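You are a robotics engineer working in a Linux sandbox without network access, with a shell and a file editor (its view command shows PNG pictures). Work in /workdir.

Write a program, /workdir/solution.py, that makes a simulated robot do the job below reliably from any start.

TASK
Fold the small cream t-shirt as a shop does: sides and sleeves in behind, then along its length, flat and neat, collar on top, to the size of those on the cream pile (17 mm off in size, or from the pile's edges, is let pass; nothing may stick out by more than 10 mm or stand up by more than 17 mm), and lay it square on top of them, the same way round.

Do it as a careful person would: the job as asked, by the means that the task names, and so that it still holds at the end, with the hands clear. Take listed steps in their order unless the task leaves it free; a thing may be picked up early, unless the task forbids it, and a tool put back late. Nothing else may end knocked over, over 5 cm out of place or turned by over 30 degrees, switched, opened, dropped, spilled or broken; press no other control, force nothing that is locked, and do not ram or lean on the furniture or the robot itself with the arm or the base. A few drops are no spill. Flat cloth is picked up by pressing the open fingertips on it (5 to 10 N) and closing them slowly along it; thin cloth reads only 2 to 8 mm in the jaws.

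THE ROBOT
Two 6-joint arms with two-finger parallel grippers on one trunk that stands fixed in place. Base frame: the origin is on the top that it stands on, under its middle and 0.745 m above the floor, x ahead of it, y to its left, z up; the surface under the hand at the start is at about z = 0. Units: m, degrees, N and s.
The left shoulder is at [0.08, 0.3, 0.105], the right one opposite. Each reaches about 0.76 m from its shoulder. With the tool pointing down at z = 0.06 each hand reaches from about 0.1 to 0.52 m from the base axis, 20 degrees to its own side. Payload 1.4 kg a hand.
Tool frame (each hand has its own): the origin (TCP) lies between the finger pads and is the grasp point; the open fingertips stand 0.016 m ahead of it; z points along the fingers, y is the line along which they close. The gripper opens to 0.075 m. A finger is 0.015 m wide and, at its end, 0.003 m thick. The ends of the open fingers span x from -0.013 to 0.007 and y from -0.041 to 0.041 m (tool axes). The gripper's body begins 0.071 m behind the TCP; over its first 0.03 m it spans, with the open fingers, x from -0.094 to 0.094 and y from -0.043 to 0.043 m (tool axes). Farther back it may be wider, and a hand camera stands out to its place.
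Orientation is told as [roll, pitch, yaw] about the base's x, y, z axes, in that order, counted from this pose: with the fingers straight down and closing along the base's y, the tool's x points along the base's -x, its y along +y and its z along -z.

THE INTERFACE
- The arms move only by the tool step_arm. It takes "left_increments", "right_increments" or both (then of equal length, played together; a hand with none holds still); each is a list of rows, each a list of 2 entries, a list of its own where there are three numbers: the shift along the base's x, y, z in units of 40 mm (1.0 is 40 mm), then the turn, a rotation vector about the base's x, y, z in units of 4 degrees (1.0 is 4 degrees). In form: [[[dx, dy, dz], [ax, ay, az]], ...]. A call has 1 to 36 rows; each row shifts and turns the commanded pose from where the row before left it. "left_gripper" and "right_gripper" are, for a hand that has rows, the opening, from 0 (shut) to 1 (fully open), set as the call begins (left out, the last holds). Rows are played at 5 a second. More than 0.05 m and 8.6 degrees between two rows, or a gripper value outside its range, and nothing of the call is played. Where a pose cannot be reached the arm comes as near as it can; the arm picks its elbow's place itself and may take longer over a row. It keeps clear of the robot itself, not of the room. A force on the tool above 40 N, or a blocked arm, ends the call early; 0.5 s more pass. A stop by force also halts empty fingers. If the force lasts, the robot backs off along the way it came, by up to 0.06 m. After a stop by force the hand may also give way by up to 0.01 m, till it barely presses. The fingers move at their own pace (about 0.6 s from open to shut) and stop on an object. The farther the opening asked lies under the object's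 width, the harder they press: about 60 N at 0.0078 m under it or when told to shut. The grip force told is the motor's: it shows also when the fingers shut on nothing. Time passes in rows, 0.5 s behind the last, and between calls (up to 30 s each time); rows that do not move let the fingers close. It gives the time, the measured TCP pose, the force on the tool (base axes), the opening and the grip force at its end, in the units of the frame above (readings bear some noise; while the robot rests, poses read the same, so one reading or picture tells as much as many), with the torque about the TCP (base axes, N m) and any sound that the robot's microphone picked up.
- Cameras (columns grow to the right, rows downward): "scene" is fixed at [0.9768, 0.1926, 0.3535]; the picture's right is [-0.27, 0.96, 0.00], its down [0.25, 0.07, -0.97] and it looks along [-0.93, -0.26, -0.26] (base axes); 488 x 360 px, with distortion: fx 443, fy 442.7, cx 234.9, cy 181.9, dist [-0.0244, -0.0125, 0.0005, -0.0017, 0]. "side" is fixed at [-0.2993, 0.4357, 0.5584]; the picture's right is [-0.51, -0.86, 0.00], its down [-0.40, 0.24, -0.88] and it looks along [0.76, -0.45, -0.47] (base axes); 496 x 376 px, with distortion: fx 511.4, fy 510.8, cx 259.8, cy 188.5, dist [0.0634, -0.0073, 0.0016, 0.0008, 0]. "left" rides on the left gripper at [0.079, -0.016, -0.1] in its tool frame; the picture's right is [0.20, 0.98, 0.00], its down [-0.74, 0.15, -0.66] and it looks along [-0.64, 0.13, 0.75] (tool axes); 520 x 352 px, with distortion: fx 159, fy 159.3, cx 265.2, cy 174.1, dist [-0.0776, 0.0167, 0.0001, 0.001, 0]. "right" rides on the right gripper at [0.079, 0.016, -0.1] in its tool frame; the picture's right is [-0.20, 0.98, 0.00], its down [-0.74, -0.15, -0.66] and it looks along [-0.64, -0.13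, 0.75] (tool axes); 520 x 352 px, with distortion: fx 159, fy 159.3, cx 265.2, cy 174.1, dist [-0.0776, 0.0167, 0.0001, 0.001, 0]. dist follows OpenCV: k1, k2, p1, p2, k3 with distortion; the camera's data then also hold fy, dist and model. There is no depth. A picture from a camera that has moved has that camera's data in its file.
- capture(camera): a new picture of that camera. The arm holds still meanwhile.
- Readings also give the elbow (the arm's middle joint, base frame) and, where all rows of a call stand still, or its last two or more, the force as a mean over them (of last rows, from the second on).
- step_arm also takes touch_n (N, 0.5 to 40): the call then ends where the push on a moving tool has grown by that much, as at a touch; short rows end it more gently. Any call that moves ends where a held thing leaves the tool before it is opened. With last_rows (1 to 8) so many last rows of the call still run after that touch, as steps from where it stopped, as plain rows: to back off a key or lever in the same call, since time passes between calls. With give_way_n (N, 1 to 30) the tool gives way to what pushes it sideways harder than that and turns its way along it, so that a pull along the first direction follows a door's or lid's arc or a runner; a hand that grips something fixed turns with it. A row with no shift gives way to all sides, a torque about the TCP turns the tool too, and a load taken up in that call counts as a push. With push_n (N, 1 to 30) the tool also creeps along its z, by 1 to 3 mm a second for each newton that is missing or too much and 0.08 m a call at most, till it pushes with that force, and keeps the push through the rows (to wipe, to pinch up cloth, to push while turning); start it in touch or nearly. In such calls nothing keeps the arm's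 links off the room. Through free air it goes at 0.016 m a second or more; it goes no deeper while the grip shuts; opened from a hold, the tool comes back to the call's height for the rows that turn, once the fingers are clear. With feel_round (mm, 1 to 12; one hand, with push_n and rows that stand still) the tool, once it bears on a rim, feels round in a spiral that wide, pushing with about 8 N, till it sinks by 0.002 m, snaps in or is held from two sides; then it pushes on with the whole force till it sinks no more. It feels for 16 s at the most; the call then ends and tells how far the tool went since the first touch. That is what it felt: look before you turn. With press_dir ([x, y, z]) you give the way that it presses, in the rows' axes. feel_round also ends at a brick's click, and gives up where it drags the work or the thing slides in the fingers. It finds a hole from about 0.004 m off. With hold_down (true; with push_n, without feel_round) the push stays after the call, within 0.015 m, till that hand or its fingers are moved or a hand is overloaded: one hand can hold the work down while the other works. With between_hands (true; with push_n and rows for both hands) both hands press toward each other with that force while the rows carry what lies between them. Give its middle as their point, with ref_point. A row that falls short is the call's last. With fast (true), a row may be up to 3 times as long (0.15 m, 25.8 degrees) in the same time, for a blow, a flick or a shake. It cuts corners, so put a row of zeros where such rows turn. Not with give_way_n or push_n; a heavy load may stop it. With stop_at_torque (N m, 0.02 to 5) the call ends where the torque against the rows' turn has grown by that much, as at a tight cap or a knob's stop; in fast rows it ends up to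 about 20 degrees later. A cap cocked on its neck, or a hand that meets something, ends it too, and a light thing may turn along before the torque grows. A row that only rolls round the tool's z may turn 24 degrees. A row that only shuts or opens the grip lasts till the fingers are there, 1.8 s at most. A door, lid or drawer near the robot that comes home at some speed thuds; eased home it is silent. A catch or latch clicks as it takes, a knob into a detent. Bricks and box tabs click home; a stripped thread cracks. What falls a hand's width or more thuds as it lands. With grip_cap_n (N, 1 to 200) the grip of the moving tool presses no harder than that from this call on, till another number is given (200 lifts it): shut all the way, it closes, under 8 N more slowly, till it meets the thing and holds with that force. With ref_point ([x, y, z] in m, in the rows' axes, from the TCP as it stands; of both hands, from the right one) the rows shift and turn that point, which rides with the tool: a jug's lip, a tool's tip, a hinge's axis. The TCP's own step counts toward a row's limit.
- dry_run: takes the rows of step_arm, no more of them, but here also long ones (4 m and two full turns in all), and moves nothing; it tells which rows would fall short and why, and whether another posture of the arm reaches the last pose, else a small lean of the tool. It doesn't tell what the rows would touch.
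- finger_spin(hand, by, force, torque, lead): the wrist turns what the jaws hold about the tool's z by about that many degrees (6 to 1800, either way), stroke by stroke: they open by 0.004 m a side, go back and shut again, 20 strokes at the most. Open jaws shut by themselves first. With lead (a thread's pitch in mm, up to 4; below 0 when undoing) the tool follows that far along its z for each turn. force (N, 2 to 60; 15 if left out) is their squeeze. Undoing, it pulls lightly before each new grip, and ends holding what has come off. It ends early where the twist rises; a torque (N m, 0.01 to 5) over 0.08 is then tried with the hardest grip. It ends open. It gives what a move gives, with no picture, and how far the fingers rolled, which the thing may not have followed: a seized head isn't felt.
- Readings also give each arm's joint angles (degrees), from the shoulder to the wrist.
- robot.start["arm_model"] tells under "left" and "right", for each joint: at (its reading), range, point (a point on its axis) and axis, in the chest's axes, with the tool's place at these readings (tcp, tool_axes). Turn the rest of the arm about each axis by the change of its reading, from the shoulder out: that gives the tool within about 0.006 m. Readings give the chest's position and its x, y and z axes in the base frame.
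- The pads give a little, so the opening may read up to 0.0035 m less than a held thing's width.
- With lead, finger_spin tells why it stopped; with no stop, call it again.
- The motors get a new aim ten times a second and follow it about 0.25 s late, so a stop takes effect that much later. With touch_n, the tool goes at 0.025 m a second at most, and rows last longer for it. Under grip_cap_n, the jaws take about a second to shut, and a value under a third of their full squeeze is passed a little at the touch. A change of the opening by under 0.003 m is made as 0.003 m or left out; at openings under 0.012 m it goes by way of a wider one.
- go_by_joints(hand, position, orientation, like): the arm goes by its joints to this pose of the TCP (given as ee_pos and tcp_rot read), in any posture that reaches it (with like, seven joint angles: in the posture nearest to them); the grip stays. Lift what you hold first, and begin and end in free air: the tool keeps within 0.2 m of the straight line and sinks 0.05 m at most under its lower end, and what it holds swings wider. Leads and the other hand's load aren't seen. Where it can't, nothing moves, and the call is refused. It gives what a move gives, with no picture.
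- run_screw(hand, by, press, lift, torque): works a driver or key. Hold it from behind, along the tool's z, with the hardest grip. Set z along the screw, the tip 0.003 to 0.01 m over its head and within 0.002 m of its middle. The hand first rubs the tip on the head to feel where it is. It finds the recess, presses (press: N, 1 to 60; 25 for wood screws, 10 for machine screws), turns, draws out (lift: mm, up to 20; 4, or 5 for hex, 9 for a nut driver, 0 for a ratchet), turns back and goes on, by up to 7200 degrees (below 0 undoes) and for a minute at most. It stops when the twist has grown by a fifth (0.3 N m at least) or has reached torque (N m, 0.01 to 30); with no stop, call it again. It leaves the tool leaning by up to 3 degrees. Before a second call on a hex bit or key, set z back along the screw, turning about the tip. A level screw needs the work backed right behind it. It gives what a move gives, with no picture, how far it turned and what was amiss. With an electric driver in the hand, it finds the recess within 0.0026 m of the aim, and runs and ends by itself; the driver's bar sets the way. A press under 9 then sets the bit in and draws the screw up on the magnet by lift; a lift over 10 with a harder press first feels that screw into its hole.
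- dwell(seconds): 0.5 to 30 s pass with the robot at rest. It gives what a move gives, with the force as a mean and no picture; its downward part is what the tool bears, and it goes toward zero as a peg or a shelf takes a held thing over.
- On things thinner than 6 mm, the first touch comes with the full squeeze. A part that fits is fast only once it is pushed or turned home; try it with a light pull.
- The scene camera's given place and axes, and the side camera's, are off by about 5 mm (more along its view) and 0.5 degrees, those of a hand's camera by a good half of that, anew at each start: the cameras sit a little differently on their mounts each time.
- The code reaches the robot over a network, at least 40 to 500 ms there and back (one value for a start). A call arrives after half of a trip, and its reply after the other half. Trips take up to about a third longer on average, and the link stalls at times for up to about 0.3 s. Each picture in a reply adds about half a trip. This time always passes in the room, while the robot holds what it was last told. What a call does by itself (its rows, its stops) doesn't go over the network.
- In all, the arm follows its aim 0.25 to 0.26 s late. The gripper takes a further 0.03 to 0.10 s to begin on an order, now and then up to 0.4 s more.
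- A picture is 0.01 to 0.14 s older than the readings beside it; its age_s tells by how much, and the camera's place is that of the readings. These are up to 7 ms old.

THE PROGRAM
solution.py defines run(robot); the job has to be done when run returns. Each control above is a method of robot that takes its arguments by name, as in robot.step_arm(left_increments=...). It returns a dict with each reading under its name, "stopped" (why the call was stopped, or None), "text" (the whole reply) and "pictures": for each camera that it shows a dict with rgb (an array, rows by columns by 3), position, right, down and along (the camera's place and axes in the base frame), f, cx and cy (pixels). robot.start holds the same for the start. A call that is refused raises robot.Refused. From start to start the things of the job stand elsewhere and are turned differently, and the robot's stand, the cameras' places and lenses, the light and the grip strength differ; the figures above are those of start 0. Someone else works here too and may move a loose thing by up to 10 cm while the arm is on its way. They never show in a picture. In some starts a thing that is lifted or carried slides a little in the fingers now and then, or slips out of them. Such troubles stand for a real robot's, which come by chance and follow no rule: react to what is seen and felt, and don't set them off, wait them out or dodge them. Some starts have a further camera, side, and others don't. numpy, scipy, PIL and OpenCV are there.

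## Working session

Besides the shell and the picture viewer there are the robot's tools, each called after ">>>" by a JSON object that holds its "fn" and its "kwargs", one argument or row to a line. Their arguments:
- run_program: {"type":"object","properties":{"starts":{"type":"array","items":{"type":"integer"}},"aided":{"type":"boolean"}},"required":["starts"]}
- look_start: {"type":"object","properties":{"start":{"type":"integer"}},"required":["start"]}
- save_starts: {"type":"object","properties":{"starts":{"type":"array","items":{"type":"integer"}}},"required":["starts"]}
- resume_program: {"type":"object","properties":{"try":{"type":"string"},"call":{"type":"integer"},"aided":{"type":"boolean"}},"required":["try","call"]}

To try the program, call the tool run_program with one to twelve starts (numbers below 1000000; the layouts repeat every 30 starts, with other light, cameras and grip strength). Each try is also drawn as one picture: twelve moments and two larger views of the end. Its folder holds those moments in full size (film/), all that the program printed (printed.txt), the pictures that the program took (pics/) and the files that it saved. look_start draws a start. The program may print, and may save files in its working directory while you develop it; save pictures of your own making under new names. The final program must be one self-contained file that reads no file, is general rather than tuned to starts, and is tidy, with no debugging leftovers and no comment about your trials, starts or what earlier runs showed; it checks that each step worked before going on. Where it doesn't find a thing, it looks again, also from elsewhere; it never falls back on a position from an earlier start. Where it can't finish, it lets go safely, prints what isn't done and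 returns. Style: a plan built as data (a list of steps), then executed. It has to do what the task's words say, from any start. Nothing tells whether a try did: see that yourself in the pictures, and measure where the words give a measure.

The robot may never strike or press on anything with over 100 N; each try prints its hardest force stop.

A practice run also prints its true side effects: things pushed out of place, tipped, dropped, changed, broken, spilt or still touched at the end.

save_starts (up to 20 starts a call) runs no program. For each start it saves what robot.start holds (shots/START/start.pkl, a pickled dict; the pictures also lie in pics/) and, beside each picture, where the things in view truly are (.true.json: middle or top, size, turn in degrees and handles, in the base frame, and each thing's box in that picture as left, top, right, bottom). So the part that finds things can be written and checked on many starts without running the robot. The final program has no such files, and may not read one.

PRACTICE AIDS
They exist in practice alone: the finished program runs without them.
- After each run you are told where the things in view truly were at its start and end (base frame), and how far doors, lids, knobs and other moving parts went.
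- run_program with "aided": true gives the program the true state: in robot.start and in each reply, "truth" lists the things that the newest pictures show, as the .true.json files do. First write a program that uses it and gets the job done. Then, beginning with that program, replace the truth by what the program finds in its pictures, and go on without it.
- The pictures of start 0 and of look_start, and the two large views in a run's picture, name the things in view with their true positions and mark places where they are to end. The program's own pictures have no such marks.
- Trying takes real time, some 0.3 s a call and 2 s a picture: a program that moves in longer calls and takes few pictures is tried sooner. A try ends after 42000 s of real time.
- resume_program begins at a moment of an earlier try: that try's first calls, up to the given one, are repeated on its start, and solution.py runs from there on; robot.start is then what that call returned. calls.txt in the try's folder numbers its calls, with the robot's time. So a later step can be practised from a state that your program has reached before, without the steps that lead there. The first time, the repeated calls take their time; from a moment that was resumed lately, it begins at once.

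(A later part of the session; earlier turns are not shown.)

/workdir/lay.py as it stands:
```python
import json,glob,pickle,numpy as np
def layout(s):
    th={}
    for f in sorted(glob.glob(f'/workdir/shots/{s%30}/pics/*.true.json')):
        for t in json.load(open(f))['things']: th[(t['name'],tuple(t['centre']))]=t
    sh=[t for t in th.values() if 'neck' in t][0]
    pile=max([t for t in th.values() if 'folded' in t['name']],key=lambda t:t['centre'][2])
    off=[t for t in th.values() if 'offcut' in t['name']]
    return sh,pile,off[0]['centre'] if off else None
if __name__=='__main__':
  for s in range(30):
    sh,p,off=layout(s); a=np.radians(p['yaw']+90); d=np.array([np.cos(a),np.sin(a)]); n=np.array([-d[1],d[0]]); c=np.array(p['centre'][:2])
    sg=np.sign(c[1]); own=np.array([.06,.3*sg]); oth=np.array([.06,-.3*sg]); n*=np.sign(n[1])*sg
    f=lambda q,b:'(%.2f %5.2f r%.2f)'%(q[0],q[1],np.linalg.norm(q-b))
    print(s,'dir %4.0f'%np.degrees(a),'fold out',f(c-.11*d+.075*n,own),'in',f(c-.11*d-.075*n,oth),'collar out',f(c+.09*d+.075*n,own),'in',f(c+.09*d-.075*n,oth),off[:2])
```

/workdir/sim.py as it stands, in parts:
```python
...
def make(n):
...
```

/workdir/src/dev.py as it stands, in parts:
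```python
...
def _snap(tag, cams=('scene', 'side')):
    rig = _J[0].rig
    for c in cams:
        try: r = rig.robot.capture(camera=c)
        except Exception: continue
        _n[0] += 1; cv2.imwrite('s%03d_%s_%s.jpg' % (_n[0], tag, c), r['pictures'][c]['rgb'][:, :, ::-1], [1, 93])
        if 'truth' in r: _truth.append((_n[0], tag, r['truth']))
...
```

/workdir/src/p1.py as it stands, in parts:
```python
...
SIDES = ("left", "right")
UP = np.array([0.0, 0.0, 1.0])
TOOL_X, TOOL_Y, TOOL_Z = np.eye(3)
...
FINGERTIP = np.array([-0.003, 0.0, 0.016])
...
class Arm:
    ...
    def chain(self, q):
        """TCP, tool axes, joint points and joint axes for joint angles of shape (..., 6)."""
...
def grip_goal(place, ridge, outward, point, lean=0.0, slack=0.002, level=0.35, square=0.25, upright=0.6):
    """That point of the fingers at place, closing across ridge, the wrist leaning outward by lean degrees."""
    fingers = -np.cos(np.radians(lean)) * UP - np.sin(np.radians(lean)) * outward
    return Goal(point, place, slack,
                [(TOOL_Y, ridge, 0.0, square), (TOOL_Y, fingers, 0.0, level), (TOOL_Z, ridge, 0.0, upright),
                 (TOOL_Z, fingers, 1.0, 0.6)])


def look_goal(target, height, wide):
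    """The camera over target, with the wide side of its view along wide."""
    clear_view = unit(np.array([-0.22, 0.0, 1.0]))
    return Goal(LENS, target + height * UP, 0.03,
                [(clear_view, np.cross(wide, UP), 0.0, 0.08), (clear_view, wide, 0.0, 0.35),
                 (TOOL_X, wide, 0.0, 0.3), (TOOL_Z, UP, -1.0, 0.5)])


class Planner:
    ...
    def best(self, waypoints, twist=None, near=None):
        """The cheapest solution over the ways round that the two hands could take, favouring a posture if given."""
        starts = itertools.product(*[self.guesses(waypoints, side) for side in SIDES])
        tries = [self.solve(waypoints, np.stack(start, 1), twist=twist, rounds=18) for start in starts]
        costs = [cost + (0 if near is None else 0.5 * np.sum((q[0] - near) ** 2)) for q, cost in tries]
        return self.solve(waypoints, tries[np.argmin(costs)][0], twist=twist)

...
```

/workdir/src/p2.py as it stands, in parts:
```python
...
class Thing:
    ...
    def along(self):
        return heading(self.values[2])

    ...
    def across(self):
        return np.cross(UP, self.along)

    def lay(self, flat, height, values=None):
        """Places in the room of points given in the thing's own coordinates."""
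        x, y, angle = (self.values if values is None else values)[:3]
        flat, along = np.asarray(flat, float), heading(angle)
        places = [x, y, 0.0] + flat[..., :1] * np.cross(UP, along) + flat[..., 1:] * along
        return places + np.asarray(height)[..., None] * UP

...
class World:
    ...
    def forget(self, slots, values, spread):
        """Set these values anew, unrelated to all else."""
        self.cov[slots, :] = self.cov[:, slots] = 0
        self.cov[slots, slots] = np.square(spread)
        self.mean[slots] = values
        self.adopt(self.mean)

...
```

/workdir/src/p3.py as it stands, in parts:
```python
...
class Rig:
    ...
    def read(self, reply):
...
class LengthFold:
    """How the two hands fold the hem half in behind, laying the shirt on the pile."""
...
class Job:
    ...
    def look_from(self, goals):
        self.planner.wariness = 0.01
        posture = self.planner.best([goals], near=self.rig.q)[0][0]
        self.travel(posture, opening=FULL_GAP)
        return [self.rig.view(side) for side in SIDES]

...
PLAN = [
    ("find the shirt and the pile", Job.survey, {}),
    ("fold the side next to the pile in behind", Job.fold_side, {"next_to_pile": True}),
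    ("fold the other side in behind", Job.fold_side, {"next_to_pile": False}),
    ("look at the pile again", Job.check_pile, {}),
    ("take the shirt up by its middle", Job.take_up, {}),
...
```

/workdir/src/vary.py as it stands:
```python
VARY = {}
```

View /workdir/v/a.jpg

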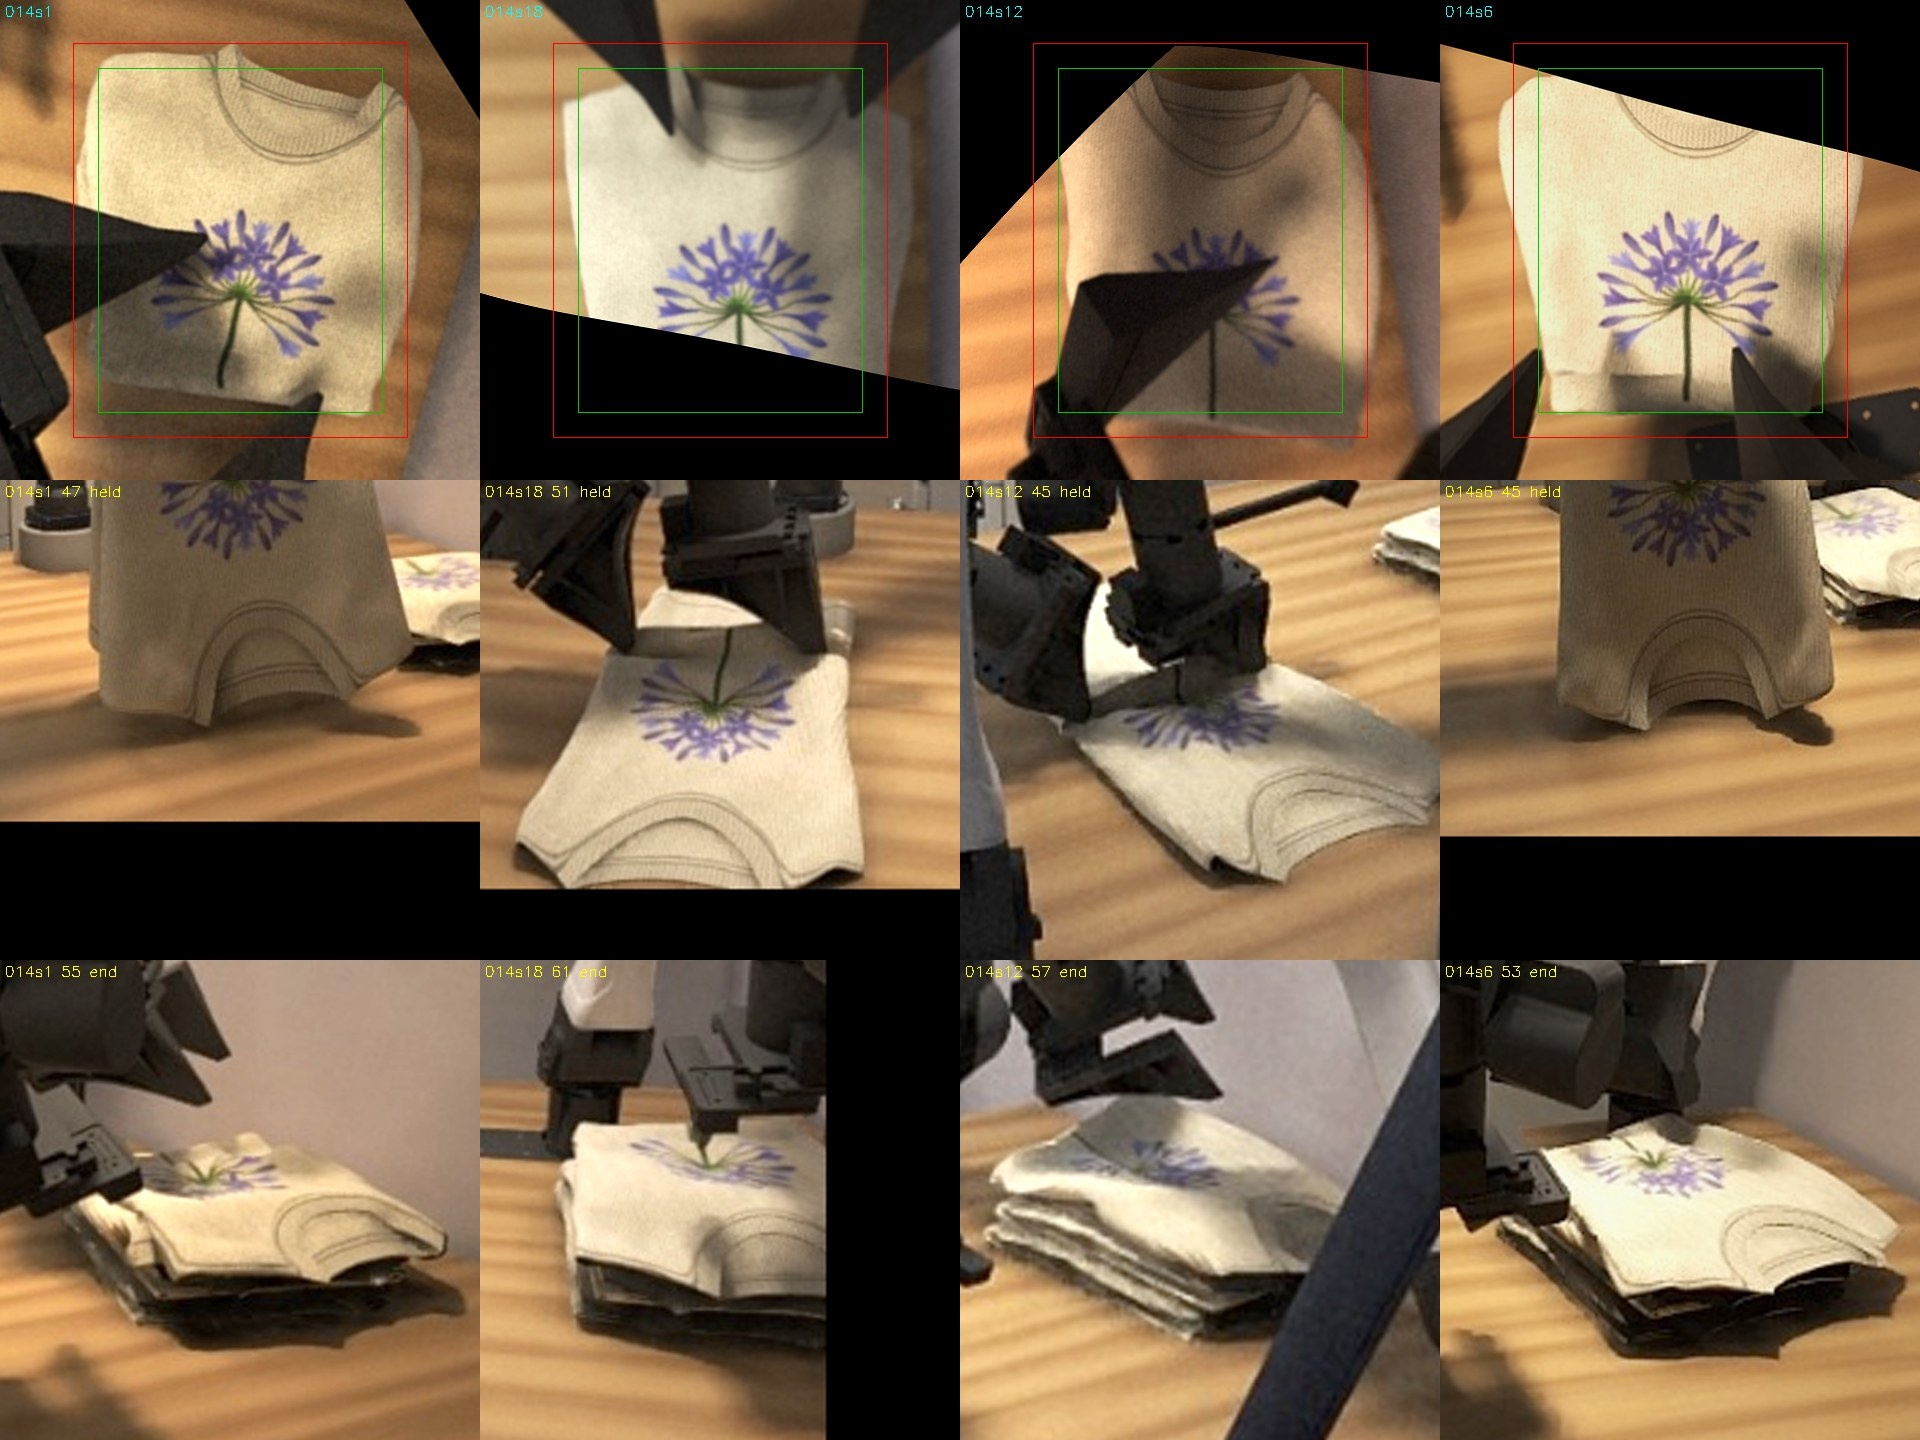

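```bash
cd /workdir && export OMP_NUM_THREADS=1 OPENBLAS_NUM_THREADS=1 && sed -i 's/TIP_CORNERS = .*/TIP_CORNERS = np.array([(-0.006, 0.0, 0.016), (0.007, 0.0, 0.016)])/' src/p1.py && cat > t10.py <<'E'
import sys; sys.argv=sys.argv[:1]+sys.argv[1:]
from sim import *
for n in map(int,sys.argv[1:]):
    R,j=make(n); P=j.pile; s=j.shirt; ridge=P.across*np.sign(P.across[1]); o=''
    for al,h,kw in ((-.08,.39,{}),(-.08,.36,{}),(.02,.29,{}),(.125,.19,{}),(-.085,.02,{})):
        g={side:grip_goal(P.lay([0,al],P.top+h)+sg*.068*ridge,ridge,-P.along,FINGERTIP,level=3,square=.4,upright=1.) for side,sg in zip(SIDES,(1,-1))}
        for k in g: g[k].aims[3]=(TOOL_Z,UP,-1.,3.)
        q,c=j.planner.best([g]); T=[a.chain(x) for a,x in zip(R.A,q[0])]
        o+=' | e%2.0f'%max(np.linalg.norm(t[0]+t[1]@FINGERTIP-g[k].place)*1e3 for t,k in zip(T,SIDES))+' t%+3.0f%+3.0f'%tuple(np.degrees(np.arcsin(t[1][:,2]@ridge)) for t in T)+' l%+4.0f%+4.0f'%tuple(np.degrees(np.arctan2(t[1][:,2]@(P.along*np.sign(P.along[0])),-t[1][2,2])) for t in T)
    print('%2d'%n,'neck',s.values*[1e3,1e3,57.3,*[0]*10][:13] if 0 else s.values[:3]*[1e3,1e3,57.3],'pile',P.values[:3]*[1e3,1e3,57.3],o,flush=True)
E
(timeout 500 python t10.py $(seq 0 14) > v/a.txt 2>&1 & timeout 500 python t10.py $(seq 15 29) > v/b.txt 2>&1; wait); cat v/a.txt v/b.txt | tr -s ' '
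```

```text
 0 neck [139. 157. 2.] pile [ 495. -275. 355.] | e 0 t-26 -1 l +78 +64 | e 0 t-26 -1 l +72 +60 | e 0 t-25 -4 l +72 +52 | e 0 t-12 -9 l +89 +45 | e 0 t-20 -3 l +38 +4
 1 neck [ 632. -207. 173.] pile [364. 249. 164.] | e 0 t +4+29 l +63 +80 | e 0 t +4+33 l +58 +74 | e 0 t+11+51 l +46 +49 | e 0 t+20+41 l +17 -41 | e 0 t +7+25 l +6 +39
 2 neck [98. 68. 3.] pile [ 336. -307. 339.] | e 0 t-19+20 l +73 +71 | e 0 t-23+20 l +66 +66 | e 0 t-20 +9 l +63 +48 | e 0 t-15 -8 l +67 +35 | e 0 t -7 +0 l +35 -0
 3 neck [ 628. -152. -177.] pile [288. 330. 196.] | e 0 t +2+17 l +64 +92 | e 0 t +3+18 l +59 +85 | e 0 t -6+32 l +53 +65 | e 0 t +5+33 l +53 +40 | e 0 t+13+26 l +5 +43
 4 neck [ 579. -157. 171.] pile [349. 264. 187.] | e 0 t +2+25 l +65 +81 | e 0 t +2+25 l +60 +74 | e 0 t -2+34 l +49 +58 | e 0 t -7+32 l +33 +35 | e 0 t +7+19 l +7 +41
 5 neck [ 630. -148. 176.] pile [275. 284. 158.] | e 0 t+11+67 l +62 +62 | e 0 t+10+62 l +57 +58 | e 0 t+24+53 l +37 -52 | e 1 t+36+47 l +16 -29 | e 0 t +1+34 l +5 -9
 6 neck [ 643. -159. 176.] pile [252. 230. 189.] | e 0 t-12+19 l +64 +73 | e 0 t-12+24 l +59 +66 | e 0 t-19+25 l +47 +58 | e 0 t-42+21 l +49 +36 | e 0 t -2 +5 l +6 +37
 7 neck [ 582. -92. -171.] pile [358. 298. 171.] | e 0 t+16+42 l +63 +80 | e 0 t+12+38 l +59 +74 | e 0 t+21+54 l +50 +52 | e 0 t+29+49 l +22 -50 | e 0 t +8+30 l +4 +37
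 8 neck [ 557. -96. -178.] pile [303. 349. 176.] | e 0 t+16+36 l +63 +88 | e 0 t+17+42 l +58 +78 | e 0 t+20+51 l +52 +61 | e 0 t+25+56 l +18 +20 | e 0 t+13+36 l +5 +36
 9 neck [ 598. -167. 174.] pile [305. 273. 187.] | e 0 t +5+23 l +64 +79 | e 0 t +6+28 l +60 +72 | e 0 t +1+34 l +49 +58 | e 0 t -6+29 l +57 +39 | e 0 t+11+26 l -1 +36
10 neck [ 600. -114. 179.] pile [382. 346. 187.] | e 0 t+12+26 l +62+121 | e 0 t+12+18 l +59+106 | e 0 t +9+27 l +48 +67 | e 0 t +3+35 l +36 +47 | e 0 t+21+32 l +12 +54
11 neck [ 566. -84. -178.] pile [401. 331. 200.] | e16 t +3+18 l +66+116 | e 6 t -2+18 l +60+115 | e 0 t +0+16 l +48 +68 | e 0 t -9+30 l +35 +43 | e 0 t +9+19 l +15 +54
12 neck [116. 64. 0.] pile [ 375. -373. 368.] | e 0 t-55-26 l +87 +63 | e 0 t-70-25 l +79 +57 | e 0 t-38-19 l +73 +44 | e 0 t-31-12 l +70 +33 | e 0 t-41-18 l +34 -9
13 neck [ 603. -122. -173.] pile [277. 301. 183.] | e 0 t+17+27 l +64 +80 | e 0 t+17+28 l +59 +74 | e 0 t+20+51 l +49 +46 | e 0 t+12+42 l +50 +53 | e 0 t+21+36 l -4 +28
14 neck [ 615. -134. 179.] pile [277. 236. 177.] | e 0 t +6+32 l +64 +71 | e 0 t -5+30 l +58 +74 | e 0 t -6+45 l +52 +46 | e 0 t -3+32 l +55 +30 | e 0 t -0+11 l +0 +38
15 neck [94. 61. 0.] pile [ 403. -365. 354.] | e 0 t-22-15 l +90 +62 | e 0 t-33 -5 l +77 +61 | e 0 t-23-10 l +81 +47 | e 0 t-20-15 l +98 +35 | e 0 t-25-10 l +46 +2
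16 neck [ 630. -115. -178.] pile [279. 221. 176.] | e 0 t -2+34 l +64 +75 | e 0 t -2+34 l +59 +69 | e 0 t -6+43 l +51 +46 | e 0 t -8+31 l +54 +27 | e 0 t -0+10 l +0 +37
17 neck [ 566. -154. -177.] pile [302. 280. 212.] | e 0 t -6 +8 l +65 +88 | e 0 t -4 +8 l +60 +82 | e 0 t-11 +7 l +51 +64 | e 0 t-17+18 l +53 +44 | e 0 t +3+12 l +11 +37
18 neck [ 576. -46. -174.] pile [275. 348. 180.] | e 0 t+20+34 l +63 +86 | e 0 t+18+44 l +58 +75 | e 0 t+18+49 l +57 +61 | e 0 t+26+52 l +25 -14 | e 0 t+20+34 l +4 +37
19 neck [ 563. -86. -168.] pile [267. 276. 167.] | e 0 t+13+56 l +62 +69 | e 0 t+14+56 l +58 +62 | e 0 t+22+55 l +42 +45 | e 0 t+34+67 l +22 +11 | e 0 t +2+21 l +0 +37
20 neck [115. 108. 3.] pile [ 466. -206. 344.] | e 0 t -3 +5 l +74 +55 | e 0 t -3 +4 l +69 +50 | e 0 t-10 +8 l +64 +50 | e 0 t -4 +2 l +69 +38 | e 0 t-11+13 l +23 +11
21 neck [ 588. -63. -172.] pile [279. 316. 194.] | e 0 t +9+20 l +64 +86 | e 0 t +5+28 l +60 +77 | e 0 t -5+23 l +55 +64 | e 0 t +3+32 l +55 +38 | e 0 t+19+32 l +18 +24
22 neck [ 607. -159. 180.] pile [400. 285. 161.] | e 0 t+12+42 l +63 +81 | e 0 t+11+35 l +57 +79 | e 0 t+23+58 l +42 +52 | e 0 t+28+49 l +11 -46 | e 0 t +2+33 l +13 +33
23 neck [ 593. -141. 173.] pile [270. 332. 188.] | e 0 t+14+23 l +64 +87 | e 0 t+14+24 l +59 +80 | e 0 t +5+31 l +57 +66 | e 0 t+33+52 l +29 -42 | e 0 t+16+23 l +7 +45
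24 neck [615. -88. 180.] pile [292. 332. 180.] | e 0 t+20+30 l +63 +86 | e 0 t+20+36 l +58 +76 | e 0 t+18+48 l +57 +58 | e 0 t+18+49 l +39 +4 | e 0 t+20+34 l +4 +35
25 neck [ 608. -156. 176.] pile [293. 264. 193.] | e 0 t +1+16 l +62 +80 | e 0 t -1+22 l +60 +72 | e 0 t-10+30 l +48 +57 | e 0 t-22+28 l +49 +36 | e 0 t +5+31 l +9 +28
26 neck [602. -64. 179.] pile [292. 306. 185.] | e 0 t+16+23 l +64 +83 | e 0 t+16+24 l +59 +77 | e 0 t+10+38 l +56 +61 | e 0 t +7+36 l +46 +38 | e 0 t+23+43 l +6 +18
27 neck [ 592. -182. 179.] pile [277. 262. 195.] | e 0 t -0+15 l +59 +80 | e 0 t -3+20 l +59 +72 | e 0 t +4+34 l +60 +54 | e 0 t-29+27 l +53 +35 | e 0 t+12+22 l +12 +22
28 neck [ 579. -38. -168.] pile [355. 350. 213.] | e26 t -5+10 l +65+114 | e16 t -4+10 l +60+112 | e 0 t -4+10 l +48 +69 | e 0 t -2 +3 l +34 +56 | e 0 t +3+39 l +11 +58
29 neck [115. 105. 5.] pile [ 471. -245. 336.] | e 0 t -2 +6 l +75 +57 | e 0 t -2 +6 l +70 +52 | e 0 t -5 +7 l +71 +47 | e 0 t -4 +3 l +86 +42 | e 0 t -3 +3 l +26 +2
```

```bash
cd /workdir && cat > src/exp1.py <<'E'

# ---- experiment: length fold on the table with given tilts
def _tilted(ws, tilts):
    for w, t in zip(ws, tilts):
        for side, sign, tt in zip(SIDES, (-1, 1), np.ones(2) * t):
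            a = w[side].aims; a[2] = (TOOL_Z, a[2][1], sign * np.sin(np.radians(tt)), 0.04)
    return ws
_ww, _lw = whole_way, LengthFold.waypoints
def whole_way(fold, height=0.0):
    ws = _ww(fold, height); _tilted(ws[:1], [X['t0']]); return ws
LengthFold.waypoints = lambda s, spots: _tilted(_lw(s, spots), [(np.array(X['t0']) + X['t1']) / 2] + [X['t1']] * 9)
LengthFold.TWIST = 1.0
def _fake(j, r, robot):
    s = j.shirt; c = s.lay([0, 0.25], 0.0); sl = j.world.slots[j.pile]
    j.world.forget(sl, [c[0], c[1], s.values[2], -0.042], [1e-4] * 4); j.planner.pile = None
_load0 = _load
def _load(j, S): _load0(j, S); _fake(j, None, None)
def _insp(j):
    j.look_from({side: look_goal(j.pile.lay([0, 0], 0.0) + [0, y, 0], 0.27, j.pile.along) for side, y in zip(SIDES, (0.02, -0.3))}); _snap('end')
PLAN[-1] = ('look', _insp, {})
E
cat > exp.sh <<'E'
#!/bin/bash
# exp.sh expfile 'python lines'
cd /workdir/src; { cat p1.py p2.py p3.py dev.py vary.py $1; echo "$2"; } > ../solution.py; python -c "import ast;ast.parse(open('/workdir/solution.py').read())"
E
chmod +x exp.sh; grep -h "== 4" runs/014_start6/log.txt; ./exp.sh exp1.py 'RESUME=("014_start6",4); X=dict(t0=20,t1=45); LengthFold.INSET=.022'
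```

```text
== 4 take the shirt up by its middle call 61
```

```bash
cd /workdir && ls && cat build.sh exp.sh && wc -l src/*.py && cat src/exp1.py
```

```text
a1.py
a2.py
a3.py
a4.py
a5.py
a6.py
build.sh
c1.py
c2.pkl
c2.py
c3.py
c4.py
c5.py
c6.py
c7.py
colfit.py
colfit2.py
crop.py
e1.py
e2.py
e3.py
e4.py
exp.sh
fit4.pkl
fric.py
hang.py
lay.py
lib0.py
lib1.py
lib2.py
m2.py
mean.npy
mont.py
pics
rays.py
reach.py
res.py
runs
sheet.py
shots
sim.py
solution.py
src
src_012
start0
summ.py
t1.py
t10.py
t2.py
t3.pkl
t3.py
t4.py
t5.py
t6.py
t7.py
t8.py
t9.py
top.py
touch.py
v
#!/bin/bash
cd /workdir/src
if [ "$1" = final ]; then cat p1.py p2.py p3.py > ../solution.py; else cat p1.py p2.py p3.py dev.py vary.py > ../solution.py; fi
python -c "import ast;ast.parse(open('/workdir/solution.py').read())"
#!/bin/bash
# exp.sh expfile 'python lines'
cd /workdir/src; { cat p1.py p2.py p3.py dev.py vary.py $1; echo "$2"; } > ../solution.py; python -c "import ast;ast.parse(open('/workdir/solution.py').read())"
  100 src/dev.py
   20 src/exp1.py
  277 src/p1.py
  431 src/p2.py
  389 src/p3.py
    1 src/vary.py
 1218 total

# ---- experiment: length fold on the table with given tilts
def _tilted(ws, tilts):
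    for w, t in zip(ws, tilts):
        for side, sign, tt in zip(SIDES, (-1, 1), np.ones(2) * t):
            a = w[side].aims; a[2] = (TOOL_Z, a[2][1], sign * np.sin(np.radians(tt)), 0.04)
    return ws
_ww, _lw = whole_way, LengthFold.waypoints
def whole_way(fold, height=0.0):
    ws = _ww(fold, height); _tilted(ws[:1], [X['t0']]); return ws
LengthFold.waypoints = lambda s, spots: _tilted(_lw(s, spots), [(np.array(X['t0']) + X['t1']) / 2] + [X['t1']] * 9)
LengthFold.TWIST = 1.0
def _fake(j, r, robot):
    s = j.shirt; c = s.lay([0, 0.25], 0.0); sl = j.world.slots[j.pile]
    j.world.forget(sl, [c[0], c[1], s.values[2], -0.042], [1e-4] * 4); j.planner.pile = None
_load0 = _load
def _load(j, S): _load0(j, S); _fake(j, None, None)
def _insp(j):
    j.look_from({side: look_goal(j.pile.lay([0, 0], 0.0) + [0, y, 0], 0.27, j.pile.along) for side, y in zip(SIDES, (0.02, -0.3))}); _snap('end')
PLAN[-1] = ('look', _insp, {})
```

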